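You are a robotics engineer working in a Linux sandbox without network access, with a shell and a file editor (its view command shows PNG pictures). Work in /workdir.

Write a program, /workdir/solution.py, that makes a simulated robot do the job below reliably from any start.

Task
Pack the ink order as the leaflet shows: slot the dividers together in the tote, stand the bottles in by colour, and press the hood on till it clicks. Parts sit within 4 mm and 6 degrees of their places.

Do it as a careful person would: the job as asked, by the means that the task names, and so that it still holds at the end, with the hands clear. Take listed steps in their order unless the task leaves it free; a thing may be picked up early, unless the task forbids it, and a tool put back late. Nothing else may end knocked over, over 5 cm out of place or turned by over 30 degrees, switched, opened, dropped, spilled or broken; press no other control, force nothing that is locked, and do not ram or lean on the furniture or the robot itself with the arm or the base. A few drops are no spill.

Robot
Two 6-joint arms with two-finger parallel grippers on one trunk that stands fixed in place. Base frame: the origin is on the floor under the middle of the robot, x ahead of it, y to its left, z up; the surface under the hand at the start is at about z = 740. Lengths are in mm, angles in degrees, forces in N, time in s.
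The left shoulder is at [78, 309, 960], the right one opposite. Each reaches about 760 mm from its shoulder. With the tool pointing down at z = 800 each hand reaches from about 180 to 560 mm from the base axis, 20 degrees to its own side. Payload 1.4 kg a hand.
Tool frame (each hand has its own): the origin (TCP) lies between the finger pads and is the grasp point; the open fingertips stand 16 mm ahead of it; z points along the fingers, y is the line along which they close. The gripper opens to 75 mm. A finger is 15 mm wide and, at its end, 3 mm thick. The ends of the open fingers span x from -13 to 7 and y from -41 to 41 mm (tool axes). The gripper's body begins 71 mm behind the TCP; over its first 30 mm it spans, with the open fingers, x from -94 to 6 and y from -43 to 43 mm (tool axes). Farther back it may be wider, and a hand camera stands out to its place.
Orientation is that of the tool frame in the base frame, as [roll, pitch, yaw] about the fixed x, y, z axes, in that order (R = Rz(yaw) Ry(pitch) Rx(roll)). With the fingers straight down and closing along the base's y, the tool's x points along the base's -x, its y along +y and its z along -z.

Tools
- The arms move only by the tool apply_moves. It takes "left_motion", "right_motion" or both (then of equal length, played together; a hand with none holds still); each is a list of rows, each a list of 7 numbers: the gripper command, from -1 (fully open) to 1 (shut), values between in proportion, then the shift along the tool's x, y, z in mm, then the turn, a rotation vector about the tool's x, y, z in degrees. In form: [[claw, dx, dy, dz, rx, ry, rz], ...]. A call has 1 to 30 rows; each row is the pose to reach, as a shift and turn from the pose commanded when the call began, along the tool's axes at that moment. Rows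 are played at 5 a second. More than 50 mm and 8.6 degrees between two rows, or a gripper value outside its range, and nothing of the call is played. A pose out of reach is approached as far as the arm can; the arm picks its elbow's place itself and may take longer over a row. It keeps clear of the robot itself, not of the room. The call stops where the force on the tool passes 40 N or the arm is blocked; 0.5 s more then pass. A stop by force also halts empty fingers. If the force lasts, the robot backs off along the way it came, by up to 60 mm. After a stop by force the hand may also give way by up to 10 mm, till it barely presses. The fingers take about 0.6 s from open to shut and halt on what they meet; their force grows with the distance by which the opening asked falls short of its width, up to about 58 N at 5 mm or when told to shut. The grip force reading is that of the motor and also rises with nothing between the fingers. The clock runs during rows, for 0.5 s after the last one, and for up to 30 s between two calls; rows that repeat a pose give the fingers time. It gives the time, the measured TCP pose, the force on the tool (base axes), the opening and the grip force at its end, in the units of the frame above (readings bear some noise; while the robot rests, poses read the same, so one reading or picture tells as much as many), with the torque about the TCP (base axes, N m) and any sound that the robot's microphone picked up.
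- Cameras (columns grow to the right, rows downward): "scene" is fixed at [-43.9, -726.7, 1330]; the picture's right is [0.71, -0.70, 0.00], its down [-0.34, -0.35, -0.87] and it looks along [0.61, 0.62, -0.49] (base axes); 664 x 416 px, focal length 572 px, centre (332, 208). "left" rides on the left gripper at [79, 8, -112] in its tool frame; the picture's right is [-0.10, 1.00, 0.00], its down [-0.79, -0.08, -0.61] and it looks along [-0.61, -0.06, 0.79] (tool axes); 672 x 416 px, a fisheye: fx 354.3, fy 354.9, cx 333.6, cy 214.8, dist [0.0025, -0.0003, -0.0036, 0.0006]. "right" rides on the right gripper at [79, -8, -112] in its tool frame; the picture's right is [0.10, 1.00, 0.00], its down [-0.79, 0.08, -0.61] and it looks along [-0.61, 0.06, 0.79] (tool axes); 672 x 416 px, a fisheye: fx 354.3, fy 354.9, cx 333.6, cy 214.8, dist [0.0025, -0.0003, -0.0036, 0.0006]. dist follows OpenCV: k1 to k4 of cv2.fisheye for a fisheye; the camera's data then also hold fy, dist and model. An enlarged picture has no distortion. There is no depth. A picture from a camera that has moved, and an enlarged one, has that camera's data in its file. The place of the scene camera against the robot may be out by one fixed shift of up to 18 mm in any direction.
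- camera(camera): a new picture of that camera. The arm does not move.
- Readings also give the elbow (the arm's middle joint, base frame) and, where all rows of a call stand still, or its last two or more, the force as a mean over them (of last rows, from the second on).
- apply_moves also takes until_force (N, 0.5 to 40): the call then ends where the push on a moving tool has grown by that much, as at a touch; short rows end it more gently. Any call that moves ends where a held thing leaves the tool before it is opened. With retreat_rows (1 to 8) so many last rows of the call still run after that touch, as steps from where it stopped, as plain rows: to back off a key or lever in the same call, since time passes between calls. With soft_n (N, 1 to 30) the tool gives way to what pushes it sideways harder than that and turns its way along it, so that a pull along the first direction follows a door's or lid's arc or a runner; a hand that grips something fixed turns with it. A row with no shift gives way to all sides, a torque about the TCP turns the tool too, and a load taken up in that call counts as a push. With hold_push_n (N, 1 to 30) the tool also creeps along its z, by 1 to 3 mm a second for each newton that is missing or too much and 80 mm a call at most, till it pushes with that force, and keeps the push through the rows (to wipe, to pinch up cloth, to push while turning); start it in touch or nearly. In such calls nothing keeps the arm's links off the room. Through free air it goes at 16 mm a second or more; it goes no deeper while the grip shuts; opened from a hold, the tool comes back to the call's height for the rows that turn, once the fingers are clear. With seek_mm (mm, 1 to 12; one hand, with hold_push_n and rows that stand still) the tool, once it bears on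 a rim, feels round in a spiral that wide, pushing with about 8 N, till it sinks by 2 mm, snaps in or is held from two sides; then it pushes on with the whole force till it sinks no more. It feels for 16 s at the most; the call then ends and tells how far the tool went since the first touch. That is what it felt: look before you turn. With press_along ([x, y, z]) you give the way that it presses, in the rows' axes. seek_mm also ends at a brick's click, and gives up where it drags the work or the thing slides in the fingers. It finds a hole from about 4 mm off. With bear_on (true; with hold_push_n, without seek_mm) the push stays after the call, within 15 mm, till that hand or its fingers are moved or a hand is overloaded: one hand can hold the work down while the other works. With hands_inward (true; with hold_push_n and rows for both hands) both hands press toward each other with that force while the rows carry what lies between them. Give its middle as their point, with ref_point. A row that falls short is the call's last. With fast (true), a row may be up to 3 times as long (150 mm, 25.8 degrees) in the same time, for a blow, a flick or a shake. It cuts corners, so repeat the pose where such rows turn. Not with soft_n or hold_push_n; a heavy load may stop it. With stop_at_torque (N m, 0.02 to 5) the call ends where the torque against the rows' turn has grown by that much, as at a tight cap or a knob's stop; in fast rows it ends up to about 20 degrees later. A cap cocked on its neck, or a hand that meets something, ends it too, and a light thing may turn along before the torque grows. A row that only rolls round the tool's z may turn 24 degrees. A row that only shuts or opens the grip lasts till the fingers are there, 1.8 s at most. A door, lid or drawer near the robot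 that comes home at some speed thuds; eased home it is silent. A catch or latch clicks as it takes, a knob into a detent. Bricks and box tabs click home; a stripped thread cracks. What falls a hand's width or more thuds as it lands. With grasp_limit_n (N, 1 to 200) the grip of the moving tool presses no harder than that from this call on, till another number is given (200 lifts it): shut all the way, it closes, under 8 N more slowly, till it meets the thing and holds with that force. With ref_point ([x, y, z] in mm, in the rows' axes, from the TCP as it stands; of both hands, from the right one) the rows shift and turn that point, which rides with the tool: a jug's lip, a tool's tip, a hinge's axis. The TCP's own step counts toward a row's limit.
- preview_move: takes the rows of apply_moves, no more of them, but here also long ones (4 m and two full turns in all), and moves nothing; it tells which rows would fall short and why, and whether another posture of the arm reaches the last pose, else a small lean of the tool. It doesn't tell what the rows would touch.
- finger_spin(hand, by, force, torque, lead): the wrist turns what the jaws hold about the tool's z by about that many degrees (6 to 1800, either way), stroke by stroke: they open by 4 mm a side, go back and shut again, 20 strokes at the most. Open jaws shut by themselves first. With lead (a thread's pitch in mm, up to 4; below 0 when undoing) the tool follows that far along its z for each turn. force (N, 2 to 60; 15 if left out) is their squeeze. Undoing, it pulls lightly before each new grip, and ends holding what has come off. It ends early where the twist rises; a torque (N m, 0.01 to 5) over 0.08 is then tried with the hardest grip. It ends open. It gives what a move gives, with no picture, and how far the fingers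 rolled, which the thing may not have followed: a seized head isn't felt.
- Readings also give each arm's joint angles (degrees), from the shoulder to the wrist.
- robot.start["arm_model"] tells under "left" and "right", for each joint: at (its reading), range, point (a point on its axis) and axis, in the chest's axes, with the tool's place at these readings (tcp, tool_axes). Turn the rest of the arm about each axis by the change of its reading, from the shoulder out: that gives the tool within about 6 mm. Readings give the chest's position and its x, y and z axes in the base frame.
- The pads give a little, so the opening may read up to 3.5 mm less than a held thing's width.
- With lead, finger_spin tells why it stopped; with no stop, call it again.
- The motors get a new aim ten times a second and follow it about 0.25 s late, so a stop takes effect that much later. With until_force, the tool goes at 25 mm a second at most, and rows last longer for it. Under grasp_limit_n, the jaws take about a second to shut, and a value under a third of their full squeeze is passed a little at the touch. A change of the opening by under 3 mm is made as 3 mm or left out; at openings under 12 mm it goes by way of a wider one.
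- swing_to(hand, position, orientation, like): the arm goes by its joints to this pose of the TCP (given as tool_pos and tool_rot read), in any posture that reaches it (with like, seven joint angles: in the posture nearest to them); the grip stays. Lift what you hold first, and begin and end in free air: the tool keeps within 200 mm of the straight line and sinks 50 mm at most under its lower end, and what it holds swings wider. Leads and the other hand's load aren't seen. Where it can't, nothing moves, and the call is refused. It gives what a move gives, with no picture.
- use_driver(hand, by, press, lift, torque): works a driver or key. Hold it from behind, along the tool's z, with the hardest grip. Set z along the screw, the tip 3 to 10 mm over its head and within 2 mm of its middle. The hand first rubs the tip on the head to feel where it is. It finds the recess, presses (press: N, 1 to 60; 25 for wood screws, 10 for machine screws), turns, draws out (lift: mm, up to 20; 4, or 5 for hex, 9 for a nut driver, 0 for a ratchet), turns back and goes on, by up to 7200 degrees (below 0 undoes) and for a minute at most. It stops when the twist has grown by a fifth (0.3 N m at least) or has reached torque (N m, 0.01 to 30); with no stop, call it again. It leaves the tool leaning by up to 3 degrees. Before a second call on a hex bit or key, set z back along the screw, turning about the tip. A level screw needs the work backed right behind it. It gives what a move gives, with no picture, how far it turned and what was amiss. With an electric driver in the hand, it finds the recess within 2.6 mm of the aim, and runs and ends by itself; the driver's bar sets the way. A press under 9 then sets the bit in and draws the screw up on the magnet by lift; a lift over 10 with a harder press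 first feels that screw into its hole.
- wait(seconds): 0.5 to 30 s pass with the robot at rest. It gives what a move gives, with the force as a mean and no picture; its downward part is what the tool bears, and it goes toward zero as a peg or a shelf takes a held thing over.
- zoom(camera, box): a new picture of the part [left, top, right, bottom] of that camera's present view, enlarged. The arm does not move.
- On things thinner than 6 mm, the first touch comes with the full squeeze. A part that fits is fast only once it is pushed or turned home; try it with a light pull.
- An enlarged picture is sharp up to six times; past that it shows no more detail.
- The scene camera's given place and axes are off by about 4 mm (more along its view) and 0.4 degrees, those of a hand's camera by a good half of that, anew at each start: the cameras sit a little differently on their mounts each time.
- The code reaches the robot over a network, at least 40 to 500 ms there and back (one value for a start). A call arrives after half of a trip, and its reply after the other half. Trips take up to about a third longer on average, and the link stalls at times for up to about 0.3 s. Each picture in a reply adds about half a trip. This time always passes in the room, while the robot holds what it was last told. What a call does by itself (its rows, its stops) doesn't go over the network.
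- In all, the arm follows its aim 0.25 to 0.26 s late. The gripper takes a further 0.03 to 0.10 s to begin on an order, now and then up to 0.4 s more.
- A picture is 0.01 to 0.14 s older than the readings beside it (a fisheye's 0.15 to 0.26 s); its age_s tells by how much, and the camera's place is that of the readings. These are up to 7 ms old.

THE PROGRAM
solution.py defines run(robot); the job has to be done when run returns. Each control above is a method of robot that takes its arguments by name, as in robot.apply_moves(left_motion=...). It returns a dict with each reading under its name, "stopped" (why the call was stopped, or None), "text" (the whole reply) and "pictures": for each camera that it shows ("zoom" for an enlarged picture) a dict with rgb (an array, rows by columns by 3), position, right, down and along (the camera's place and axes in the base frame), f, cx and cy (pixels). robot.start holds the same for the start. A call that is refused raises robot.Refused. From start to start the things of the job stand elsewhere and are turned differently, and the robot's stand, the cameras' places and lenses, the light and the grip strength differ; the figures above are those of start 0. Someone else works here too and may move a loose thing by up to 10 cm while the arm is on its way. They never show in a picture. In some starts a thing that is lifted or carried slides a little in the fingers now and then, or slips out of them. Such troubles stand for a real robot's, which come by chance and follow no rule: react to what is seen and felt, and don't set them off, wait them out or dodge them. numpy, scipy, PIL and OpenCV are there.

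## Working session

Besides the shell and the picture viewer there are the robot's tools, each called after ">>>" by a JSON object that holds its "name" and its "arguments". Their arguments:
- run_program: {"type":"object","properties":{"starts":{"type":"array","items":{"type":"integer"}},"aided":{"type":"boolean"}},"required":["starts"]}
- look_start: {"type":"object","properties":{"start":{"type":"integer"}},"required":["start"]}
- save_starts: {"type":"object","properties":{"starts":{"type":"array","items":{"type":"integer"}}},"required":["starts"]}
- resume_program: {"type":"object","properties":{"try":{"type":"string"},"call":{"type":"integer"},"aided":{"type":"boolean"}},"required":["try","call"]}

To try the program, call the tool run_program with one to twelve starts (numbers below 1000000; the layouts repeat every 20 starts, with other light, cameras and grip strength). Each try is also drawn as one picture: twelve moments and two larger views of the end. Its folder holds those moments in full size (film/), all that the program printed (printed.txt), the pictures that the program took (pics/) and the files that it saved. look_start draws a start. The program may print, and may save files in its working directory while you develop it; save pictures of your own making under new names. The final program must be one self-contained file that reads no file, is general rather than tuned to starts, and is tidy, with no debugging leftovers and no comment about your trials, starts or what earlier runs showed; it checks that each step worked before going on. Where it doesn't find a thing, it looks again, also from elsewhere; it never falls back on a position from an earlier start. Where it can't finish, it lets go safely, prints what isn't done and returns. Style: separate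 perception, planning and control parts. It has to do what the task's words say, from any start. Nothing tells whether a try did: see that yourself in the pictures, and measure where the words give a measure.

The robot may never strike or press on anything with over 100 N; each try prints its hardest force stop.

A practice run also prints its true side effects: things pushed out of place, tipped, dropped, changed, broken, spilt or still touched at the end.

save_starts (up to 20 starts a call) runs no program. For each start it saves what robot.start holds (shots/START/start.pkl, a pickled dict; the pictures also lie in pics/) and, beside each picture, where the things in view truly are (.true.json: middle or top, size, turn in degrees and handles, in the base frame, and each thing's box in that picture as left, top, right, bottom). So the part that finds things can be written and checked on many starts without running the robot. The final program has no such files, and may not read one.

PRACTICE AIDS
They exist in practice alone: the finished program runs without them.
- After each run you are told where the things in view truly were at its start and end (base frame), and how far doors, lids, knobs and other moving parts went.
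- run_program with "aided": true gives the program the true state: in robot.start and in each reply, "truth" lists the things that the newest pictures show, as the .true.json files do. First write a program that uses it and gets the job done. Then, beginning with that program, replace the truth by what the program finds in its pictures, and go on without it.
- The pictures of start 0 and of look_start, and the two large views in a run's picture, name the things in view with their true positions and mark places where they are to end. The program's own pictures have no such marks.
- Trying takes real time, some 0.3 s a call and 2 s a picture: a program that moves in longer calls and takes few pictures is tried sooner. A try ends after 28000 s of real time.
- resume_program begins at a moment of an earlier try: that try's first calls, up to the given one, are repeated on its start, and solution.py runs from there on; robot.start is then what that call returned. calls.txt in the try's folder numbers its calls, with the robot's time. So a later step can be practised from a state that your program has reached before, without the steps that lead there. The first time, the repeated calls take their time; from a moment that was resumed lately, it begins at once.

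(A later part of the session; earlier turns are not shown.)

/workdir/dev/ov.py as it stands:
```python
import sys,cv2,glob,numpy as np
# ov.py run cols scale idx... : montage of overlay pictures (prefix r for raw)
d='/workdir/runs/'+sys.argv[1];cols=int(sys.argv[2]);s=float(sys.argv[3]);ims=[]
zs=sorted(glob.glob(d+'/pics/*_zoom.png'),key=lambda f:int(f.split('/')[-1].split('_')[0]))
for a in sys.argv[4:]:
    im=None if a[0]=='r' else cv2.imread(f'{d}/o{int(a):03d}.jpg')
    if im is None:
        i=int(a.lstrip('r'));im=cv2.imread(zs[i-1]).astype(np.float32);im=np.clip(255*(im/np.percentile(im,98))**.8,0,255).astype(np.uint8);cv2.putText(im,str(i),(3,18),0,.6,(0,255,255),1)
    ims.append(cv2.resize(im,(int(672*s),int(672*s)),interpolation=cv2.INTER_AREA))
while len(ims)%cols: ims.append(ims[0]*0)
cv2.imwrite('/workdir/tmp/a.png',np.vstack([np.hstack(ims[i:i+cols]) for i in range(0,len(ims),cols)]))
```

```bash
cd /workdir && cat src/70_job.py
```

```text
# =============================================================================
# Control: the job, step by step.
# =============================================================================

# Places for the left hand, as position, heading and lean; the right one takes their mirror images.
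# These are relative to the tote's foot:
TOTE_VIEWS = [([-65, 115, 240], -20, 20), ([-120, 60, 250], -15, 25), ([-70, 190, 250], -45, 30)]
RACK_VIEWS = [([-55, 260, 240], 0, 20), ([-110, 330, 250], -10, 20), ([-100, 200, 250], 20, 25)]
WATCH = {LONG: ([-160, 130, 200], -35, 45), SHORT: ([-70, 225, 235], -60, 50)}
HOOD_WATCH = [([-160, 130, 250], -35, 45), ([-70, 225, 250], -60, 50)]
# and these are in the base frame:
PARKED = ([370, 340, 990], 0, 10)
ASIDE = ([330, 480, 1000], 20, 10)
HOOD_VIEWS = [([480, 450, 980], 15, 20), ([380, 430, 1000], 10, 12), ([440, 300, 1000], 0, 18),
              ([400, 520, 1000], 30, 15)]
BOTTLE_VIEWS = [([410, 340, 1000], 0, 14), ([520, 340, 985], 0, 22), ([440, 450, 1000], -25, 20),
                ([440, 200, 1000], 15, 20), ([310, 320, 1000], 0, 5), ([400, 450, 1000], 30, 15),
                ([340, 120, 1000], -25, 10)]
HOVER = 6.0             # the height over a gate from which a thing is aimed
CLEAR = TABLE + 125     # the height over which nothing stands
ATTEMPTS = 20


class Job:
    def __init__(self, robot):
        calibration = Calibration({side: Linkage(robot.start, side) for side in ("left", "right")})
        self.hands = self.left, self.right = [Hand(robot, side, calibration) for side in ("left", "right")]
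        self.left.partner, self.right.partner = self.right, self.left
        self.scene = Scene(calibration, {"left": self.left, "right": self.right})
        self.tote = self.scene.tote
        self.setbacks = 0           # how often the present step has failed
        self.plan = None            # the transfer that it last took in hand

    # ---- moving about ----

    def travel(self, hand, tool, pivot=(0, 0, 0)):
        hand.reset_aim()
        joints, _ = within_reach(hand, tool, apply(tool, pivot))
        if joints is None:
            raise Failure(f"the {hand.side} hand cannot reach there")
        if np.abs(joints - hand.joints).max() > 2 and hand.follow(free_path(self.scene, hand, joints)):
            raise Failure(f"the {hand.side} hand met something on its way")

    def stand(self, hand, place, origin=(0, 0, 0)):
        (x, y, z), heading, lean = place
        side = 1 if hand is self.left else -1
        self.travel(hand, pose(np.add(origin, [x, side * y, z]), tool_rotation(side * heading, lean)))

    def stand_by_tote(self, hand, place):
        self.stand(hand, place, self.tote.frame[:3, 3])

    def rise(self, hand, height, pivot=(0, 0, 0)):
        if hand.follow(straight_path(hand, shifted(hand.frame, height * UP), pivot=pivot)):
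            raise Failure(f"the {hand.side} hand was held back")

    def get_clear(self, hand):
        """Lift a hand, with what it holds, over everything."""
        points = apply(hand.frame, np.vstack(hand_probes(hand.opening)))
        if hand.load:
            points = np.vstack([points, apply(hand.load.frame, hand.load.hull.corners)])
        if points[:, 2].min() < CLEAR:
            self.rise(hand, CLEAR + 10 - points[:, 2].min())

    def steer(self, hand, locate, goal, tolerances, rounds):
        """Creep until the tool is at goal(), which locate() brings up to date.  Tells whether it is."""
        for attempt in range(rounds + 1):
            locate()

            def miss(joints):
                return offset(goal(), hand.tool_at(joints)) / tolerances

            if np.abs(miss(hand.joints)).max() <= 1:
                return True
            if attempt == rounds or not hand.creep(miss):
                return False

    # ---- gripping ----

    def poise(self, plan, distance):
        plan.thing.move_to(plan.source, plan.thing.holder)
        plan.hand.claw = 1 - 2 * plan.opening / FULL_OPENING
        self.travel(plan.hand, plan.poised(distance))

    def grasp(self, plan):
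        hand, thing = plan.hand, plan.thing
        hand.set_opening(0)
        if not max(thing.width - 3.5, 1) < hand.opening < thing.width + 1.5:
            hand.set_opening(plan.opening)
            self.scene.misses.append(plan.poised(0))
            if thing.colour in BOTTLES:
                self.scene.forget(thing)
            raise Failure(f"the fingers did not close on the {thing.name}")
        thing.move_to(thing.frame, hand)
        hand.load, hand.gripped, self.plan = thing, thing.place, plan
        hand.trail.unsettle(0.25)

    def release(self, hand, opening, holder):
        hand.load.move_to(hand.load.frame, holder)
        hand.load = None
        hand.set_opening(opening)
        hand.trail.unsettle(0.25)

    def set_down(self, hand, goal):
        """Set the load down on the table."""
        load = hand.load
        tool = goal @ inverse(load.place)
        self.travel(hand, shifted(tool, 30 * UP), load.place[:3, 3])
        self.see_held(hand)
        tool = goal @ inverse(load.place)
        hand.follow(straight_path(hand, shifted(tool, 20 * UP), shifted(tool, -5 * UP), step=3.0), touching=True)
        self.release(hand, load.width + 14, None)
        load.move_to(shifted(load.frame, (goal[2, 3] - load.frame[2, 3]) * UP))
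        self.get_clear(hand)

    def let_go(self):
        """Set down what the hands hold."""
        for hand in self.hands:
            if hand.load:
                self.stand(hand.partner, PARKED)
                self.set_down(hand, plan_set_down(self.scene, hand))

    # ---- putting things in their places ----

    def height_over(self, thing, gate):
        return apply(thing.frame, gate.key)[2] - apply(self.tote.frame @ gate.goal, gate.key)[2]

    def enter(self, hand, locate, gate):
        """Lower the load through a gate.  Tells whether it went in.

        Only the shoulder moves on the way in, so the place where the load will cross the
        gate's level is known beforehand; the other joints set that place while it hovers.
        """
        load, patience, pushes = hand.load, 0, 0
        for _ in range(24):
            rider, target = load.place @ pose(gate.key), self.tote.frame @ gate.goal @ pose(gate.key)
            level, height = target[2, 3], self.height_over(load, gate)

            def miss(joints):
                errors = offset(target, hand.tool_at(hand.lowered(joints, rider, level)) @ rider)
                errors[2] = (hand.tool_at(joints) @ rider)[2, 3] - level - HOVER
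                return errors / gate.tolerances

            def lower(to):
                hand.step(hand.lowered(hand.joints, rider, level + to) - hand.joints, touching=height < 2 or to < 0)

            aligned = np.abs(np.delete(miss(hand.joints), 2)).max() <= 1 + 0.1 * patience
            if height < gate.passed:
                return True
            if height < 2 and (pushes >= 2 or not pushes and not aligned):
                lower(HOVER + 2)
                patience, pushes = 0, 0
            elif (height < 2 or aligned and height < 3 * HOVER or patience >= 6
                  or not hand.creep(miss, touching=gate.passed > 0)):
                lower(gate.aim)
                pushes += 1
            else:
                patience, pushes = patience + 1, 0
            locate()
        return False

    def feel_through(self, hand, locate, gate):
        """Lead the load along a gate's way; the soft wrist lets it slide along what it meets."""
        tools = [self.tote.frame @ frame @ inverse(hand.load.place) for frame in gate.way]
        hand.follow(straight_path(hand, *tools, step=2.5), touching=True)
        locate()
        return self.height_over(hand.load, gate) < gate.passed

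    def hover(self, hand, gate, height):
        """Carry the load to some height over a gate."""
        self.travel(hand, shifted(self.tote.frame @ gate.goal, height * UP) @ inverse(hand.load.place),
                    apply(hand.load.place, gate.key))

    def insert(self, hand, locate, *routes):
        """Pass the load through the gates of a route; where one is missed, begin anew by the next route."""
        routes = (5 * routes)[:5]
        for gates, following in zip(routes, routes[1:]):
            locate()
            if all((self.feel_through if gate.way else self.enter)(hand, locate, gate) for gate in gates):
                return
            starts = [shifted(self.tote.frame @ route[0].goal, 2 * HOVER * UP) for route in (gates, following)]
            hand.follow(straight_path(hand, *(np.array(starts) @ inverse(hand.load.place))), touching=True)
        raise Failure(f"the {hand.load.name} did not go in")

    def sink(self, hand, goal, level_at, end_at):
        """Take the load down in line with a pose, from one height over it to another."""
        frame = self.tote.frame @ goal
        level_at = min(level_at, hand.load.frame[2, 3] - frame[2, 3])
        tools = [shifted(frame, height * UP) @ inverse(hand.load.place) for height in (level_at, end_at)]
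        hand.follow(straight_path(hand, *tools, step=4.0), touching=True)

    def seated(self, frame, seat):
        errors = offset(self.tote.frame @ seat, frame)
        return np.abs(errors[:2]).max() < 4 and errors[2] < 2 and np.abs(errors[3:5]).max() < 3.5

    def bear_down(self, posts, most):
        """Press with the fingertips of (hand, pose) pairs, by turns and up to a force each.  Tells of a click."""
        for hand, tool in posts:
            hand.follow(straight_path(hand, shifted(tool, -4 * UP), step=3.0), touching=True)
            hand.heard = ""
        clicked = False
        for force, (hand, tool) in itertools.product(np.arange(6, most + 1, 4), posts):
            sunk = (apply(hand.frame, FINGERTIP) - apply(tool, FINGERTIP)) * UP
            stopped = hand.push(hand.joints_for(shifted(tool, sunk))[0], force)
            clicked = "snap" in hand.heard or "click" in hand.heard
            if clicked or stopped:
                break
        for hand, _ in posts:
            hand.push(hand.joints, 0)
        for hand, _ in posts:
            self.rise(hand, 45)
        return clicked

    # ---- finding things ----

    def look_for(self, name, hand, find, places, origin=(0, 0, 0)):
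        for place in places:
            self.stand(hand, place, origin)
            if find(hand, hand.look()):
                return
        raise Failure(f"the {name} was not found")

    def survey(self):
        """Find the tote with each hand's camera, and then the other things."""
        def find_tote(hand, view):
            self.scene.fix_on_fingers(hand, view)
            return self.scene.fix_on_tote(hand, view, 0.48)

        self.look_for("tote", self.right, find_tote, TOTE_VIEWS, self.tote.frame[:3, 3])
        self.survey_bottles(self.right)
        self.stand_by_tote(self.right, WATCH[LONG])
        self.scene.fix_on_tote(self.right, self.right.look())
        self.look_for("tote", self.left, find_tote, TOTE_VIEWS, self.tote.frame[:3, 3])
        self.look_for("rack", self.left, self.scene.find_rack, RACK_VIEWS, self.tote.frame[:3, 3])
        self.look_for("hood", self.left, self.scene.find_hood, HOOD_VIEWS)

    def survey_bottles(self, hand):
        """Look over a hand's side of the table until as many bottles of each colour are known as there are cells."""
        for place in BOTTLE_VIEWS:
            self.stand(hand, place)
            view = hand.look()
            self.scene.fix_on_tote(hand, view)
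            self.scene.find_bottles(hand, view, toppled=self.setbacks > 0)
            if self.scene.all_found():
                return

    def inspect_cells(self):
        """Look into the tote, from several sides if a bottle is missing."""
        self.stand(self.left, PARKED)
        for place in TOTE_VIEWS:
            self.stand_by_tote(self.right, place)
            view = self.right.look()
            if self.scene.fix_on_tote(self.right, view):
                self.scene.find_packed(self.right, view)
                if not self.scene.missing_colours():
                    return

    def watch(self, watcher, thing, guesses=None):
        """Measure a thing against the tote, both in one picture."""
        points = np.vstack([apply(t.frame, t.body.corners) for t in (self.tote, thing)])
        for own in ([3, 3, 3, 1.5, 1.5, 1.5], [8, 8, 8, 5, 5, 3]):
            view = watcher.look(points)
            if self.scene.fix_on_tote(watcher, view, loose=thing) and self.scene.measure(
                    watcher, view, thing, own, 0.25, guesses, 0 if guesses else 4):
                return thing.frame
        raise Failure(f"the {thing.name} could not be seen at the tote")

    def see_held(self, hand):
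        """Measure the tote, and a held bottle, in the hand's own picture."""
        view = hand.look()
        self.scene.fix_on_tote(hand, view)
        if hand.load.colour in BOTTLES:
            self.scene.measure_held(hand, view)

    # ---- dividers ----

    def take_divider(self, plan):
        hand, scene = plan.hand, self.scene

        def locate():
            if not scene.measure(hand, hand.look(), plan.thing.holder or plan.thing, [2, 2, 1, 0.3, 0.3, 1], 0.3):
                raise Failure(f"the {plan.thing.name} is not where it was")

        self.poise(plan, 55)
        self.steer(hand, locate, partial(plan.poised, 34), [4, 2, 4, 2, 2, 2], 3)
        self.steer(hand, locate, partial(plan.poised, 0), [2.5, 1.5, 2.5, 1.2, 1.5, 1.2], 3)
        self.grasp(plan)
        self.rise(hand, 35)

    def set_divider(self, plan, seat, length):
        hand, watcher, divider = plan.hand, plan.hand.partner, plan.thing
        _, _, height, roll, _, _ = offset(self.tote.frame @ seat, plan.goal)
        gates, locate = divider_gates(seat, length, roll), partial(self.watch, watcher, divider)
        self.hover(hand, gates[0], 3 * HOVER)
        self.see_held(hand)
        self.stand_by_tote(watcher, WATCH[length])
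        self.insert(hand, locate, gates)
        goal = shifted(seat, height * UP)
        for overshoot in (3, 7, 12) if height < 40 else ():
            self.sink(hand, goal, TOTE_RIM - TOTE_FLOOR - 20 - height, -overshoot)
            if self.seated(locate(), goal):
                break
        if abs(roll) > 5:
            self.right_up(hand, seat)
        else:
            self.release(hand, DIVIDER_OPENING, self.tote)
        self.rise(hand, max(45 - height, 30))

    def right_up(self, hand, seat):
        """Let a leaning divider go, and push it upright with the finger that it leans on."""
        across = (self.tote.frame @ seat)[:3, 1]
        gap = across @ ((self.tote.frame @ seat)[:3, 3] - hand.frame[:3, 3])
        self.release(hand, 12, self.tote)
        beyond = shifted(hand.frame, (gap + 4.5 * np.sign(gap)) * across)
        hand.follow(straight_path(hand, beyond, step=2.0), touching=True)

    def settle(self, divider, watcher, seat, length):
        """See that a divider stands on the tote's floor; push it down if it does not."""
        for _ in range(4):
            self.stand_by_tote(watcher, WATCH[length])
            guesses = [shifted(self.tote.frame @ seat, height * UP) for height in range(0, 50, 9)]
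            if self.seated(self.watch(watcher, divider, guesses + [divider.frame]), seat):
                divider.place = seat
                return
            raised = np.sign(divider.frame[2, 0]) * (abs(divider.frame[2, 0]) > 0.03)
            along = 68 * raised or (20 if length == LONG else 0)
            hand, tool = plan_press(self.scene, self.hands, apply(divider.frame, [along, 0, DIVIDER_HEIGHT]))
            self.stand(hand.partner, PARKED)
            hand.claw = 1.0
            self.travel(hand, shifted(tool, 25 * UP))
            self.steer(hand, lambda: self.scene.fix_on_tote(hand, hand.look()), lambda: shifted(tool, 6 * UP),
                       [1.5, 1.5, 3, 3, 3, 3], 4)
            self.bear_down([(hand, tool)], 10)
            self.stand(watcher.partner, PARKED)
        raise Failure(f"the {divider.name} does not stand on the tote's floor")

    def trace_divider(self, divider, seat, length):
        """A divider that has slipped is in its guides in the tote, or back in the rack."""
        self.stand(self.left, PARKED)
        self.stand_by_tote(self.right, WATCH[length])
        view = self.right.look()
        self.scene.fix_on_tote(self.right, view)
        guesses = [shifted(self.tote.frame @ seat, height * UP) for height in range(0, 50, 9)]
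        if self.scene.measure(self.right, view, divider, [3, 3, 4, 3, 3, 2], 0.45, guesses, 0):
            divider.move_to(divider.frame, self.tote)
            self.scene.add(divider)
        else:
            divider.move_to(self.plan.source, self.scene.rack)

    def fetch_divider(self, seat, length):
        scene = self.scene
        if self.setbacks:
            self.stand(self.right, PARKED)
            self.look_for("rack", self.left, scene.find_rack, RACK_VIEWS, self.tote.frame[:3, 3])
        waiting = [d for d in scene.dividers if d.holder is scene.rack and d.body is DIVIDERS[length]]
        plan = plan_divider(scene, waiting, seat, length)
        if plan.hand is None:
            raise Failure("no way was found to put a divider in")
        if plan.hand is self.right:
            self.stand(self.left, ASIDE)
        else:
            self.stand_by_tote(self.right, WATCH[length])
        self.take_divider(plan)

    def pack_divider(self, seat, length):
        if self.plan and self.plan.thing.holder is None:
            self.trace_divider(self.plan.thing, seat, length)
        if not self.plan or self.plan.thing.holder is self.scene.rack:
            self.fetch_divider(seat, length)
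        plan = self.plan
        if (self.tote.frame @ seat)[:3, 0] @ plan.goal[:3, 0] < 0:
            seat = seat @ upright([0, 0, 0], 180)
        if plan.hand.load:
            self.set_divider(plan, seat, length)
        self.settle(plan.thing, plan.hand.partner, seat, length)

    # ---- bottles ----

    def take_bottle(self, plan):
        hand, bottle, scene = plan.hand, plan.thing, self.scene
        bottle.width = 2 * (BOTTLE_RADIUS if plan.opening == WIDE_OPENING else CAP_RADIUS)

        def locate(strict=True):
            view = hand.look()
            if bottle.holder is self.tote:
                scene.fix_on_tote(hand, view)
            elif scene.measure(hand, view, bottle, [1, 4, 4, 3, 0.3, 0.1] if is_lying(bottle.frame)
                               else [3, 3, 1, 0.3, 0.3, 0.1], 0.35):
                plan.keep_turn(plan.grip[:3, 3])
            elif strict:
                scene.forget(bottle)
                raise Failure(f"the {bottle.name} is not where it was")

        self.stand(hand.partner, PARKED)
        self.poise(plan, 45)
        self.steer(hand, locate, partial(plan.poised, 40), [9, 9, 12, 4, 4, 4], 2)
        hand.follow(straight_path(hand, plan.poised(28), plan.poised(0)))
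        self.steer(hand, partial(locate, strict=False), partial(plan.poised, 0), [3, 2.5, 2.5, 2, 2.5, 4], 3)
        self.grasp(plan)

    def move_bottle(self, plan):
        hand, goal = plan.hand, inverse(self.tote.frame) @ plan.goal
        self.take_bottle(plan)
        self.rise(hand, BOTTLE_HEIGHT + 15, hand.load.place[:3, 3])
        if np.all(np.abs(goal[:2, 3]) < TOTE_INSIDE):
            gate = mouth_gate(upright(nearest_cell(goal), yaw_of(goal)))
            self.hover(hand, gate, 42)
            self.insert(hand, partial(self.see_held, hand), [gate])
            self.set_bottle(hand)
        else:
            self.set_down(hand, plan.goal)

    def set_bottle(self, hand):
        """Stand a held bottle in the middle of the cell that it is in, and measure where it has come to stand."""
        bottle = hand.load
        place = inverse(self.tote.frame) @ bottle.frame
        seat = upright(nearest_cell(place), yaw_of(place))
        self.sink(hand, seat, 55, HOVER + 2)
        self.insert(hand, partial(self.see_held, hand), [floor_gate(seat)])
        self.release(hand, BOTTLE_OPENING - 4, self.tote)
        bottle.place = seat
        self.rise(hand, 45)
        view = hand.look()
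        if self.scene.fix_on_tote(hand, view, loose=bottle):
            self.scene.measure_packed(hand, view, bottle)

    def centre_bottles(self):
        """Set anew the bottles that stand off the middle of their cells."""
        for bottle in self.scene.bottles():
            while self.scene.is_off_centre(bottle):
                bottle.corrections += 1
                plan = plan_centring(self.scene, bottle)
                if plan.hand:
                    self.take_bottle(plan)
                    self.rise(plan.hand, 2 * HOVER)
                    self.set_bottle(plan.hand)

    def next_bottle_move(self, colour):
        """A bottle that is wrong in the tote comes first, then one that stands, then one that lies."""
        scene = self.scene
        waiting = sorted((bottle for bottle in scene.bottles([colour]) if not scene.is_packed(bottle)),
                         key=lambda bottle: -bottle.sightings)
        standing = [bottle for bottle in waiting if not is_lying(bottle.frame)]
        standing = [bottle for bottle in standing if bottle.holder is self.tote][:1] or standing
        cells = [cell for cell in CELLS[colour] if scene.bottle_in(cell) in (None, *standing)]
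        plans = itertools.chain((plan_bottle(scene, standing, cells) for _ in standing[:1]),
                                (plan_raising(scene, bottle) for bottle in waiting if is_lying(bottle.frame)),
                                (plan_clearing(scene, bottle) for bottle in waiting))
        plan = next((plan for plan in plans if plan.hand), None)
        if plan is None:
            raise Failure(f"no way was found to put a {COLOUR_NAMES[colour]} bottle in" if waiting
                          else f"a {COLOUR_NAMES[colour]} bottle was not found")
        return plan

    def pack_bottles(self, colour):
        def complete():
            return sum(map(self.scene.is_packed, self.scene.bottles([colour]))) == len(CELLS[colour])

        self.let_go()
        self.stand(self.left, PARKED)
        self.survey_bottles(self.right)
        if self.setbacks:
            self.inspect_cells()
        if self.setbacks and colour in self.scene.missing_colours():
            self.stand(self.right, PARKED)
            self.survey_bottles(self.left)
        for _ in range(14):
            if complete():
                self.inspect_cells()
                self.centre_bottles()
                if complete():
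                    return
            self.move_bottle(self.next_bottle_move(colour))
            self.centre_bottles()
        raise Failure(f"the {COLOUR_NAMES[colour]} bottles are not all in their cells")

    # ---- hood ----

    def take_hood(self, plan):
        hand, hood = plan.hand, plan.thing

        def locate():
            if not self.scene.measure(hand, hand.look(), hood, [3, 3, 1, 0.3, 0.3, 1], 0.25, body=HANDLE):
                raise Failure("the hood is not where it was")
            plan.keep_turn(np.subtract(HANDLE_CENTRE, [HANDLE_SIZE[0], 0, 0]))

        self.poise(plan, 60)
        self.steer(hand, locate, partial(plan.poised, 52), [8, 5, 8, 3, 3, 3], 2)
        hand.follow(straight_path(hand, plan.poised(30), plan.poised(2)))
        self.steer(hand, lambda: None, partial(plan.poised, 0), [2, 3, 3, 2, 2, 2], 3)
        self.grasp(plan)
        self.rise(hand, max(CLEAR - 15 - hood.frame[2, 3], 40))

    def fetch_hood(self):
        self.stand(self.right, PARKED)
        if self.scene.hood.holder is None:
            self.look_for("hood", self.left, self.scene.find_hood, HOOD_VIEWS)
        plan = plan_hood(self.scene)
        if plan.hand is None:
            raise Failure("no way was found to put the hood on")
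        self.stand(plan.hand.partner, PARKED)
        self.take_hood(plan)

    def set_hood(self, plan):
        hand, watcher, hood = plan.hand, plan.hand.partner, plan.thing
        routes = plan_hood_routes(self.scene, hand, inverse(self.tote.frame) @ plan.goal)
        self.hover(hand, routes[0][0], 65)
        for place in HOOD_WATCH:
            self.stand_by_tote(watcher, place)
            self.watch(watcher, hood)
        self.hover(hand, routes[0][0], 3 * HOVER)
        self.insert(hand, partial(self.watch, watcher, hood), *routes)
        self.release(hand, HOOD_OPENING, self.tote)
        self.rise(hand, 45)

    def hood_sits(self):
        """Whether the hood rests level on the tote's flange, by the mean of two views."""
        hood, errors = self.scene.hood, []
        self.stand(self.left, PARKED)
        for place in HOOD_WATCH[::-1]:
            self.stand_by_tote(self.right, place)
            errors.append(offset(self.tote.frame, self.watch(self.right, hood))[:3] - HOOD_SEAT[:3, 3])
        return np.abs(np.mean(errors, 0)).max() < 4 and angle_between(hood.frame[:3, 2], UP) < 3.5

    def press_hood(self):
        """Both hands press on the hood's top, one at each end."""
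        self.stand(self.right, PARKED)
        posts = []
        for hand, y in ((self.left, 78), (self.right, -78)):
            point = apply(self.tote.frame, [0, y, TOTE_FLANGE + HOOD_SIZE[2]])
            posts.append(plan_press(self.scene, [hand], point, [(hand_body(0), tool) for _, tool in posts]))
            hand.claw = 1.0
            self.travel(hand, shifted(posts[-1][1], 30 * UP))
        if not self.bear_down(posts, 22):
            raise Failure("the hood did not click")

    def close_tote(self):
        hood = self.scene.hood
        if hood.holder is None or hood.holder is self.tote and not self.hood_sits():
            self.fetch_hood()
        if hood.holder in self.hands:
            self.set_hood(self.plan)
            if not self.hood_sits():
                raise Failure("the hood does not sit on the tote")
        self.press_hood()

    # ---- the whole ----

    def steps(self):
        return [("finding the things", self.survey),
                *[(f"divider {number}", partial(self.pack_divider, *seat))
                  for number, seat in enumerate(DIVIDER_SEATS, 1)],
                *[(f"the {name} bottles", partial(self.pack_bottles, colour)) for colour, name in COLOUR_NAMES.items()],
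                ("the hood", self.close_tote)]

    def persist(self, name, step):
        """Do a step; where it fails, lift the hands clear and take it up again.  Tells whether it was done."""
        self.plan = None
        for self.setbacks in range(ATTEMPTS):
            try:
                for hand in self.hands if self.setbacks else ():
                    self.get_clear(hand)
                step()
                return True
            except Failure as failure:
                print(f"Setback with {name}: {failure}.")
                if isinstance(failure, Slipped):
                    self.scene.forget(failure.thing)
        return False

    def withdraw(self):
        for hand in self.hands:
            self.get_clear(hand)
        self.let_go()
        for hand in self.hands:
            self.stand(hand, PARKED)


def run(robot):
    job = Job(robot)
    steps = job.steps()
    while steps and job.persist(*steps[0]):
        steps.pop(0)
    job.persist("withdrawing", job.withdraw)
    print("Not done: " + ", ".join(name for name, _ in steps) + "." if steps else "The order is packed.")
```

```bash
cd /workdir && cat src/40_scene.py
```

```text
# =============================================================================
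# Perception, part 2: where the hands and the things truly are.
# =============================================================================

PLAY = np.array([1.5, 1.5, 1.0, 0.5, 0.5, 0.5])     # how far a fit of the tote's contents may mislead
IN_FINGERS = [0.3, 1.5, 2.0, 1.0, 1.5, 0.1]         # how far a bottle may shift and turn about the grip
IN_CELL = [2.5, 2.5, 0.1, 0.1, 0.1, 0.1]            # and in its cell
OFF_CENTRE = 2.7                                    # how far from its cell's middle it may be left


class Failure(Exception):
    """A step that could not be done."""


class Calibration:
    """A Kalman filter over the errors of both arms' readings, with the tote as its landmark.

    An arm has an offset in each joint and one of the tool; the tote has x, y and yaw.
    """

    def __init__(self, linkages):
        self.linkages = linkages
        self.slices = {"left": slice(0, 12), "right": slice(12, 24)}
        self.state = np.r_[np.zeros(24), 540.0, -30.0, 0.0]
        self.doubt = np.diag(np.r_[np.tile([1, 3, 4, 4, 2, 3.5, 3, 3, 3, 0.5, 0.5, 0.5], 2), 45, 60, 6] ** 2)
        self.last = {side: linkage.at for side, linkage in linkages.items()}
        for side, y in (("left", 150), ("right", -150)):
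            joints = linkages[side].solve(pose([480, y, 850], tool_rotation(0, 20)))[0]
            slopes = slopes_of(lambda change: self.tool(side, joints, change)[:3, 3], 27)
            self._update(slopes, np.zeros(3), np.eye(3) * 6.0 ** 2)

    def tool(self, side, joints, change=0):
        errors = (self.state + change)[self.slices[side]]
        return nudge(self.linkages[side].forward(joints + errors[:6])[0], errors[6:])

    def tote(self, change=0):
        x, y, yaw = (self.state + change)[24:]
        return upright([x, y, TABLE], yaw)

    def joints(self, side, tools):
        """The readings at which the tool truly has these poses, and the room left to the limits."""
        linkage, errors = self.linkages[side], self.state[self.slices[side]]
        joints, slack = linkage.solve(np.asarray(tools) @ inverse(nudge(np.eye(4), errors[6:])))
        return joints - errors[:6], np.minimum(slack, linkage.room(joints - errors[:6]))

    def drift(self, side, joints):
        """The errors change a little with the posture, and the joints have some play."""
        moved = np.abs(joints - self.last[side])
        play = np.minimum(moved, [0.2, 0.1, 0.1, 0.1, 0.1, 0.1]) + 0.012 * moved + 0.02
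        shift = 0.3 + 0.02 * np.linalg.norm(moved)
        index = np.arange(27)[self.slices[side]]
        self.doubt[index, index] += np.r_[play, [shift] * 3, [shift / 6] * 3] ** 2
        self.last[side] = joints

    def expect(self, side, joints, mount, place=np.eye(4), on_tote=True):
        """The pose in the camera's frame of a place on the tote or in the room, and its slopes by the state."""
        def seen(change=0):
            where = self.tote(change) @ place if on_tote else place
            return inverse(self.tool(side, joints, change) @ mount) @ where

        self.drift(side, joints)
        expected = seen()
        return expected, slopes_of(lambda change: offset(expected, seen(change)), 27)

    def learn(self, side, joints, mount, fit):
        """Take in a fit of the tote."""
        noise = fit.doubt + np.diag([0.15, 0.15, 0.15, 0.05, 0.05, 0.05]) ** 2
        before, doubt = self.state.copy(), self.doubt.copy()
        for _ in range(3):
            self.doubt = doubt.copy()
            expected, slopes = self.expect(side, joints, mount)
            surprise = offset(expected, fit.frame) + slopes @ (self.state - before)
            self.state = before.copy()
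            self._update(slopes, surprise, noise)

    def _update(self, slopes, surprise, noise):
        gain = self.doubt @ slopes.T @ np.linalg.inv(slopes @ self.doubt @ slopes.T + noise)
        self.state = self.state + gain @ surprise
        self.doubt = self.doubt - gain @ slopes @ self.doubt
        self.doubt = (self.doubt + self.doubt.T) / 2


@dataclass(eq=False)
class Thing:
    name: str
    body: Body                  # its shape in pictures
    hull: Body                  # its shape as an obstacle
    place: np.ndarray           # its pose in its holder's frame
    holder: object = None       # a hand, the tote, the rack, or None for the table
    width: float = 0.0          # where it is gripped
    colour: int = OTHER
    sightings: int = 0          # how often a look over the table has found it
    corrections: int = 0        # how often it has been taken up again to centre it

    @property
    def frame(self):
        return self.place if self.holder is None else self.holder.frame @ self.place

    @property
    def middle(self):
        return apply(self.frame, self.body.middle)

    def move_to(self, frame, holder=None):
        self.holder = holder
        self.place = frame if holder is None else inverse(holder.frame) @ frame


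def new_bottle(colour, place, holder=None):
    return Thing(f"{COLOUR_NAMES[colour]} bottle", BOTTLES[colour], BOTTLE_HULL, place, holder, 2 * CAP_RADIUS, colour)


def nearest_cell(place):
    return min(ALL_CELLS, key=lambda cell: np.linalg.norm(cell - place[:3, 3]))


def is_lying(frame):
    return frame[2, 2] < 0.7


def end_for_end(frame):
    """A lying bottle turned round about its label."""
    return frame @ pose([0, 0, 74], turn([180, 0, 0]))


class Tote:
    name, body, hull, holder, colour = "tote", TOTE, TOTE_HULL, None, OTHER

    def __init__(self, calibration):
        self.calibration = calibration

    @property
    def frame(self):
        return self.calibration.tote()


class Scene:
    """What is known of the things, and how pictures bring it up to date."""

    def __init__(self, calibration, hands):
        self.calibration, self.hands = calibration, hands
        self.tote = Tote(calibration)
        self.things = [self.tote]
        self.misses = []            # the tool's poses for the grasps that failed
        self.rack = Thing("rack", RACK, RACK_HULL, np.eye(4))
        self.hood = Thing("hood", HOOD, HOOD, np.eye(4), width=2 * HANDLE_SIZE[1])
        self.dividers = [Thing("long divider" if length == LONG else "short divider", DIVIDERS[length],
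                               DIVIDERS[length], place, self.rack, 3.0)
                         for length, place in zip(RACK_LENGTHS, RACK_PLACES)]

    def add(self, *things):
        self.things += [thing for thing in things if thing not in self.things]

    def forget(self, *things):
        self.things = [thing for thing in self.things if thing not in things]

    def bottles(self, colours=BOTTLES):
        return [thing for thing in self.things if thing.colour in colours]

    def bottle_in(self, cell):
        return next((bottle for bottle in self.bottles() if bottle.holder is self.tote
                     and np.linalg.norm(bottle.place[:2, 3] - cell[:2]) < PITCH / 2), None)

    def missing_colours(self):
        return [colour for colour, cells in CELLS.items() if len(self.bottles([colour])) < len(cells)]

    def all_found(self):
        """Whether there is a bottle for each cell, with those that lie seen more than once."""
        return (all(len(self.bottles([colour])) == len(cells) for colour, cells in CELLS.items())
                and all(bottle.sightings > 1 for bottle in self.bottles() if is_lying(bottle.frame)))

    def is_packed(self, bottle):
        """Whether a bottle stands on the floor of a cell of its colour."""
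        return bottle.holder is self.tote and bottle.place[2, 2] > np.cos(np.radians(5)) and any(
            np.abs(bottle.place[:3, 3] - cell).max() < 6 for cell in CELLS[bottle.colour])

    def is_off_centre(self, bottle):
        """Whether a packed bottle stands too far from the middle of its cell; each correction allows a little more."""
        return self.is_packed(bottle) and (np.linalg.norm((bottle.place[:3, 3] - nearest_cell(bottle.place))[:2])
                                           > OFF_CENTRE + 0.35 * bottle.corrections)

    def hiding(self, hand, *apart):
        """The bodies that may hide something from a hand's camera, in the camera's frame."""
        to_camera = inverse(hand.camera)
        placed = [(hand_body(other.opening, 3 if other is hand else 4), to_camera @ other.frame)
                  for other in self.hands.values()]
        return placed + [(thing.body, to_camera @ thing.frame) for thing in self.things if thing not in apart]

    @staticmethod
    def with_parts(thing, parts):
        return Group([(thing.body, np.eye(4))] + [(part.body, part.place) for part in parts])

    def spread(self, hand, frame, own, on_tote):
        """The doubt about a thing's pose in a hand's picture: its own, and that about the hand."""
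        place = inverse(self.tote.frame) @ frame if on_tote else frame
        slopes = self.calibration.expect(hand.side, hand.joints, hand.mount, place, on_tote)[1]
        return np.diag(np.square(own)) + slopes @ self.calibration.doubt @ slopes.T

    @staticmethod
    def fix_on_fingers(hand, view):
        """Correct the camera's place on a hand by where its picture shows the open fingers."""
        stated, body = inverse(hand.stated_mount), fingertips_body()
        fits = [fit_body(view, body, stated, np.diag([2, 2, 1.2, 0.1, 0.1, 0.1]) ** 2, reach=4.0, spacing=2.0,
                         start=nudge(stated, [x, y, 0, 0, 0, 0]))
                for x, y in itertools.product((-2.5, 0, 2.5), (-3, 0, 3))]
        hand.mount = inverse(max(fits, key=lambda fit: fit.support).frame)

    def fix_on_tote(self, hand, view, least=0.3, loose=None):
        """Correct a hand's readings by where its picture shows the tote.  Tells whether it does.

        What stands in the tote helps to find it, but has some play, so its own edges have the last word.
        """
        parts = [thing for thing in self.things if thing.holder is self.tote and thing not in (self.hood, loose)]
        others = self.hiding(hand, self.tote, *parts)
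        whole = Group([(TOTE, np.eye(4)), (NEST, np.eye(4)), *((part.body, part.place) for part in parts)])
        rough = find_body(view, whole, inverse(hand.camera) @ self.tote.frame,
                          self.spread(hand, self.tote.frame, [2, 2, 2, 0.6, 0.6, 0.6], True), others, max(least, 0.4))
        if rough.support < least or rough.points < 50:
            return False
        others += [(body, rough.frame @ place) for body, place in whole.parts[1:]]
        fit = fit_body(view, TOTE, rough.frame, rough.doubt + np.diag(PLAY) ** 2, others, 4.0)
        self.calibration.learn(hand.side, hand.joints, hand.mount, fit)
        return True

    def measure(self, hand, view, thing, own, least=0.4, guesses=None, tries=4, body=None):
        """Update a thing's pose from a hand's picture; own is the doubt about each guess at it.

        Tells how well the picture supports it, or 0 where that is too little.
        """
        parts = [divider for divider in self.dividers if divider.holder is thing]
        body = body or self.with_parts(thing, parts)
        others, marker = self.hiding(hand, thing, *parts), HANDLE if thing is self.hood else None
        fit = max((find_body(view, body, inverse(hand.camera) @ guess,
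                             self.spread(hand, guess, own, thing.holder is self.tote), others,
                             tries=tries, marker=marker) for guess in guesses or [thing.frame]),
                  key=lambda found: found.worth)
        if fit.support < least or fit.points < 15:
            return 0.0
        thing.move_to(hand.camera @ fit.frame, thing.holder)
        return fit.support

    def measure_held(self, hand, view):
        """A held bottle may slide and swing in the fingers; its distance, which shows poorly, stays as gripped."""
        bottle, spread = hand.load, spread_about(inverse(hand.gripped)[:3, 3], IN_FINGERS)
        fit = max((find_body(view, bottle.body, inverse(hand.mount) @ hand.gripped @ pose(-slide * UP), spread,
                             self.hiding(hand, bottle), tries=1) for slide in (0, 5, 10)), key=lambda found: found.worth)
        if fit.support >= 0.25 and fit.points >= 15:
            bottle.place = hand.mount @ fit.frame
        if fit.support >= 0.5 and fit.points >= 15:
            hand.gripped = hand.gripped @ pose(offset(hand.gripped, bottle.place)[2] * UP)

    def measure_packed(self, hand, view, bottle):
        """Update where in its cell a bottle stands, from a picture in which the tote has been found."""
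        centred = upright(nearest_cell(bottle.place), yaw_of(bottle.place))
        return self.measure(hand, view, bottle, IN_CELL, 0.2, [self.tote.frame @ centred], tries=1)

    def find_rack(self, hand, view):
        """The rack with the dividers that are in it, to the left of the tote."""
        beside = self.tote.frame @ pose([-10, 250, 0])
        for shift, own in (((0, 0), (35, 20)), ((-60, 40), (40, 40)), ((40, 60), (40, 40))):
            if self.measure(hand, view, self.rack, [*own, 1, 0.3, 0.3, 8], 0.48, [shifted(beside, [*shift, 0])]):
                self.add(self.rack, *(divider for divider in self.dividers if divider.holder is self.rack))
                return True
        return False

    def find_hood(self, hand, view):
        """The hood on the table, by its yellow handle."""
        count, _, stats, middles = cv2.connectedComponentsWithStats(
            (likeness(view.rgb, YELLOW) > 0.5).astype(np.uint8))
        for blob in sorted(range(1, count), key=lambda index: -stats[index, cv2.CC_STAT_AREA])[:3]:
            spot = on_level(hand.camera, view.rays(middles[blob]), TABLE + HANDLE_CENTRE[2])
            if stats[blob, cv2.CC_STAT_AREA] < 150 or not 200 < spot[0] < 850:
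                continue
            guesses = [upright([*spot[:2], TABLE], yaw) for yaw in range(-90, 90, 30)]
            if self.measure(hand, view, self.hood, [6, 6, 1, 0.3, 0.3, 10], 0.42, guesses, tries=2):
                self.add(self.hood)
                return True
        return False

    def find_bottles(self, hand, view, toppled=False):
        """Bring the bottles on the table up to date: add the new ones and forget those that are gone."""
        unseen = [bottle for bottle in self.bottles() if bottle.holder is None]
        taken = [(thing.hull, thing.frame) for thing in self.things if thing not in unseen]
        for colour, guess in bottle_guesses(view, hand.camera, toppled):
            middle = apply(guess, BOTTLE_HULL.middle)
            core = apply(guess, [(0, 0, z) for z in (20, 45, 70)])
            marks, share = (BOTTLE_FLANKS, 0.65) if is_lying(guess) else (BOTTLE_TOP, 0.6)
            if (any(body.clearance(apply(inverse(frame), core)).min() < 14 for body, frame in taken)
                    or self.in_view(hand, view, apply(guess, marks), *unseen)[1].mean() < share):
                continue
            known = [old for old in unseen if np.linalg.norm(middle - old.middle) < 38]
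            bottle = next((old for old in known if old.colour == colour), None) or new_bottle(colour, guess)
            own, guesses = (([1, 8, 6, 8, 0.3, 0.1], [guess, end_for_end(guess)]) if is_lying(guess)
                            else ([6, 6, 1, 0.3, 0.3, 0.1], [guess]))
            if self.measure(hand, view, bottle, own, 0.5, guesses, tries=0):
                bottle.sightings += 1
                taken.append((bottle.hull, bottle.frame))
                unseen = [old for old in unseen if old not in known]
                self.forget(*known)
                self.add(bottle)
        self.forget(*[bottle for bottle in unseen if self.colour_share(hand, view, bottle) < 0.35])

    def find_packed(self, hand, view):
        """Bring the bottles in the tote up to date; one that is missing may have fallen into a free cell."""
        def merit(bottle):
            return self.measure_packed(hand, view, bottle) + np.nan_to_num(self.colour_share(hand, view, bottle)) / 2

        for bottle in filter(None, map(self.bottle_in, ALL_CELLS)):
            if self.colour_share(hand, view, bottle) < 0.3:
                self.forget(bottle)
            else:
                self.measure_packed(hand, view, bottle)
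        for colour in self.missing_colours():
            guesses = [new_bottle(colour, pose(cell), self.tote) for cell in ALL_CELLS if not self.bottle_in(cell)]
            merits = [merit(guess) for guess in guesses]
            if max(merits, default=0) > 0.7:
                self.add(guesses[np.argmax(merits)])

    def in_view(self, hand, view, points, *apart):
        """The points' pixels, and which of the points the picture shows."""
        seen = apply(inverse(hand.camera), points)
        pixels = view.project(seen)
        free = trace(self.hiding(hand, *apart), unit(seen))[0] > np.linalg.norm(seen, axis=1)
        return pixels, free & view.contains(pixels, 5) & (seen[:, 2] > 0)

    def colour_share(self, hand, view, bottle):
        """How much of a bottle's top has its colour in a picture; not a number if that is hidden."""
        pixels, shown = self.in_view(hand, view, apply(bottle.frame, BOTTLE_TOP), bottle)
        return view.likeness_at(pixels[None, shown], bottle.colour, 1.5).mean() if shown.mean() > 0.45 else np.nan


def bottle_guesses(view, camera, toppled):
    """The poses on the table where the colours are those of a bottle, as (colour, pose), standing ones first."""
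    across = np.arange(-540, 540, 4) + np.copysign(140, camera[1, 3])
    grid = np.stack(np.meshgrid(np.arange(200, 800, 4), across, TABLE), -1)[:, :, 0]
    facing = np.arctan2(camera[1, 3] - grid[..., 1], camera[0, 3] - grid[..., 0])

    def ring(radius, height, angles):
        return [np.stack([radius * np.cos(a), radius * np.sin(a), height + 0 * a], -1)
                for a in facing + np.radians(angles)[:, None, None]]

    patterns = [(np.eye(4), [*BOTTLE_TOP, *ring(BOTTLE_RADIUS, 55, [-45, 0, 45])],
                 ring(BOTTLE_RADIUS, 44, [-45, 0, 45]) + ring(CAP_RADIUS + 4, BOTTLE_HEIGHT, [130, 180, 230]))]
    for heading in range(0, 360, 15) if toppled else ():
        frame = lying([0, 0, BOTTLE_RADIUS], heading)
        coloured = [(5, s * y, z) for y, z in ((12, 8), (14, 62), (8, 78), (7, 96)) for s in (-1, 1)]
        plain = [(20, 0, 37), (0, 0, 122), *[(0, s * y, z) for y, z in ((34, 60), (23, 98)) for s in (-1, 1)]]
        patterns.append((frame, apply(frame, coloured), apply(frame, plain)))
    scores = {colour: [] for colour in BOTTLES}
    for _, *parts in patterns:
        parts = [[view.project(apply(inverse(camera), grid + point)) for point in part] for part in parts]
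        for colour in BOTTLES:
            inside, beside = (np.mean([view.likeness_at(pixels, colour, 1.0) for pixels in part], 0) for part in parts)
            scores[colour].append(cv2.GaussianBlur(inside - 0.45 * beside, (0, 0), 0.7) * (inside > 0.6))
    for kind in (slice(0, 1), slice(1, None))[:1 + toppled]:
        found = []
        for colour, maps in scores.items():
            score, which = np.max(maps[kind], 0), np.argmax(maps[kind], 0)
            peaks = (score > 0) & (score == cv2.dilate(score, np.ones((7, 7))))
            found += [(merit, colour, shifted(patterns[kind][index][0], spot))
                      for merit, index, spot in zip(score[peaks], which[peaks], grid[peaks])]
        yield from (item[1:] for item in sorted(found, key=lambda item: -item[0])[:60])


def on_level(camera, rays, height):
    """Where rays from a camera meet a level plane."""
    rays = rays @ camera[:3, :3].T
    return camera[:3, 3] + rays * (height - camera[2, 3]) / np.minimum(rays[..., 2:], -1e-3)
```

```bash
cd /workdir && export OMP_NUM_THREADS=1 && python dev/ov.py 030_start101 2 1 158 170; grep -n "pic15[0-9]\|pic16[0-9]" -A3 runs/030_start101/log.txt | cut -c1-190 | head -90
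```

```text
965:    look right pic150 f301
966-      fit tote s0.48 n581 d[0.8 -1.6 -0.4 -0.1 -0.1 -0.4] 0.5s
967-      fit bottle s0.16 n29 d[-0.3 1.6 1.2 0.3 0.2 -0.0] 0.3s
968-  gate[0 0 0] land[-3.8 -1.4 5.6 0.0 1.3 -0.2]
--
971:    look right pic151 f301
972-      fit tote s0.48 n575 d[0.9 -1.3 0.2 -0.0 -0.1 -0.2] 0.4s
973-      fit bottle s0.18 n30 d[-0.6 1.6 1.0 0.2 0.3 -0.0] 0.3s
974-  gate[0 0 0] land[-3.4 -0.7 6.0 0.2 1.2 -0.3]
--
977:    look right pic152 f301
978-      fit tote s0.47 n559 d[0.5 -0.8 0.1 -0.0 -0.0 0.1] 0.4s
979-      fit bottle s0.18 n32 d[-0.4 1.6 1.1 0.2 0.2 -0.0] 0.3s
980-  gate[0 0 0] land[0.3 0.2 8.2 0.4 0.6 -0.3]
--
983:    look right pic153 f301
984-      fit tote s0.48 n564 d[-0.2 -0.9 -0.5 -0.1 -0.0 -0.2] 0.4s
985-      fit bottle s0.16 n23 d[-1.0 0.4 -0.3 0.1 0.6 -0.0] 0.3s
986-  gate[0 0 0] land[-2.3 -0.9 -0.8 0.3 1.0 -0.3]
--
990:    look right pic154 f301
991-      fit tote s0.44 n615 d[0.3 -0.5 1.1 0.1 -0.0 0.2] 0.4s
992-      fit rack s0.42 n43 d[-3.3 -0.5 0.2 -0.0 -0.0 -0.0] 0.0s
993-  stands blu 2 [50 25] [-3.0 -1.5 0.2]
--
997:    look right pic155 f301
998-      fit tote s0.44 n648 d[-1.7 1.2 0.1 -0.0 -0.0 0.2] 0.5s
999-  steer True left[6.4 1.8 2.8 -0.2 0.0 -0.2]
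1000-    play right c348 t570 n6 dq[0.15 1.95 6.05 -8.45 0.11 -0.07] lag[0.23 0.95 0.71 -0.84 -0.13 -0.37] b56 z110.5 F[0 -0 -0] w44.0 
1001:    look right pic156 f301
1002-      fit tote s0.44 n582 d[-0.4 -0.1 -1.0 -0.0 -0.1 -0.4] 0.5s
1003-    play right c350 t572 n2 dq[-0.09 0.24 0.30 0.49 -0.46 0.33] lag[0.01 0.75 -0.21 -0.02 -0.37 0.37] b56 z104.2 F[-1 -1 1] w44.0 
1004-   step want[-0.00 0.49 -0.00 0.42 -0.46 0.36] got[-0.09 0.24 0.30 0.49 -0.46 0.33]
1005:    look right pic157 f301
1006-      fit tote s0.46 n579 d[1.4 -1.2 0.6 0.1 -0.3 -0.5] 0.5s
1007-  steer True left[-0.8 0.6 -0.5 0.3 -0.6 -0.0]
1008-    play right c352 t573 n2 dq[0.09 -0.33 0.38 -0.01 0.12 -0.01] lag[0.00 0.76 -0.23 -0.02 -0.40 0.44] b56 z103.7 F[-0 -0 1] w25.1 
--
1013:    look right pic158 f301
1014-      fit tote s0.47 n597 d[0.9 -0.9 0.8 -0.1 -0.2 -0.3] 0.4s
1015-      fit bottle s0.04 n27 d[-0.0 0.3 0.7 -0.0 0.0 0.0] 0.2s
1016-  gate[0 0 0] land[-5.0 -1.2 6.9 -0.2 1.3 0.1]
--
1019:    look right pic159 f301
1020-      fit tote s0.49 n582 d[1.0 -1.3 -0.5 -0.1 -0.0 0.1] 0.5s
1021-      fit bottle s0.03 n32 d[0.0 -0.2 -0.9 -0.0 -0.0 -0.0] 0.3s
1022-  gate[0 0 0] land[-1.5 -0.2 8.0 -0.0 0.9 0.1]
--
1025:    look right pic160 f301
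1026-      fit tote s0.48 n587 d[0.7 -0.3 0.2 0.0 -0.1 0.1] 0.5s
1027-      fit bottle s0.03 n32 d[-0.2 0.3 0.2 -0.0 0.1 0.0] 0.3s
1028-  gate[0 0 0] land[-2.1 -0.5 7.0 -0.0 1.0 0.1]
--
1031:    look right pic161 f301
1032-      fit tote s0.48 n587 d[0.6 -0.2 -0.1 0.1 -0.1 0.0] 0.6s
1033-      fit bottle s0.04 n29 d[-0.0 -0.1 1.4 0.0 0.0 -0.0] 0.4s
1034-  gate[0 0 0] land[-2.0 -0.6 7.0 -0.0 1.0 0.0]
--
1037:    look right pic162 f301
1038-      fit tote s0.48 n576 d[0.5 0.3 -0.3 -0.0 0.0 0.0] 0.6s
1039-      fit bottle s0.04 n31 d[-0.1 -0.2 1.1 -0.0 0.1 -0.0] 0.3s
1040-  gate[0 0 0] land[0.1 -0.1 8.1 0.1 0.6 0.0]
--
1043:    look right pic163 f301
1044-      fit tote s0.50 n576 d[0.5 -0.4 -0.5 0.1 -0.0 0.2] 0.5s
1045-      fit bottle s0.04 n29 d[0.0 0.7 0.3 0.1 -0.0 0.0] 0.3s
1046-  gate[0 0 0] land[-0.2 -0.4 7.0 0.0 0.7 -0.0]
--
1049:    look right pic164 f301
1050-      fit tote s0.48 n576 d[0.0 -0.3 -0.5 -0.2 0.1 -0.4] 0.5s
1051-      fit bottle s0.04 n29 d[-0.2 0.9 0.1 0.2 0.1 0.0] 0.3s
1052-  gate[0 0 0] land[0.5 -0.2 7.0 0.0 0.6 0.0]
--
1055:    look right pic165 f301
1056-      fit tote s0.51 n565 d[0.8 0.2 -0.3 0.2 -0.0 0.4] 0.5s
1057-      fit bottle s0.03 n31 d[0.1 0.5 -0.1 -0.0 -0.1 0.0] 0.3s
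1058-  gate[0 0 0] land[2.3 -0.0 6.8 -0.1 0.6 -0.1]
--
1061:    look right pic166 f301
1062-      fit tote s0.51 n565 d[0.8 0.3 1.1 0.3 -0.1 0.3] 0.6s
1063-      fit bottle s0.03 n30 d[-0.0 0.7 -0.7 0.1 0.0 0.0] 0.4s
1064-  gate[0 0 0] land[1.8 -0.3 7.0 -0.0 0.7 -0.2]
--
1067:    look right pic167 f301
1068-      fit tote s0.49 n580 d[0.2 -0.3 -0.4 0.1 -0.0 0.2] 0.6s
1069-      fit bottle s0.03 n30 d[-0.1 -0.0 1.2 -0.0 0.1 -0.0] 0.4s
1070-  gate[0 0 0] land[0.3 -0.8 7.1 -0.1 1.0 -0.3]
--
1073:    look right pic168 f301
1074-      fit tote s0.50 n574 d[0.4 -0.4 -0.6 0.1 -0.0 0.2] 0.5s
```

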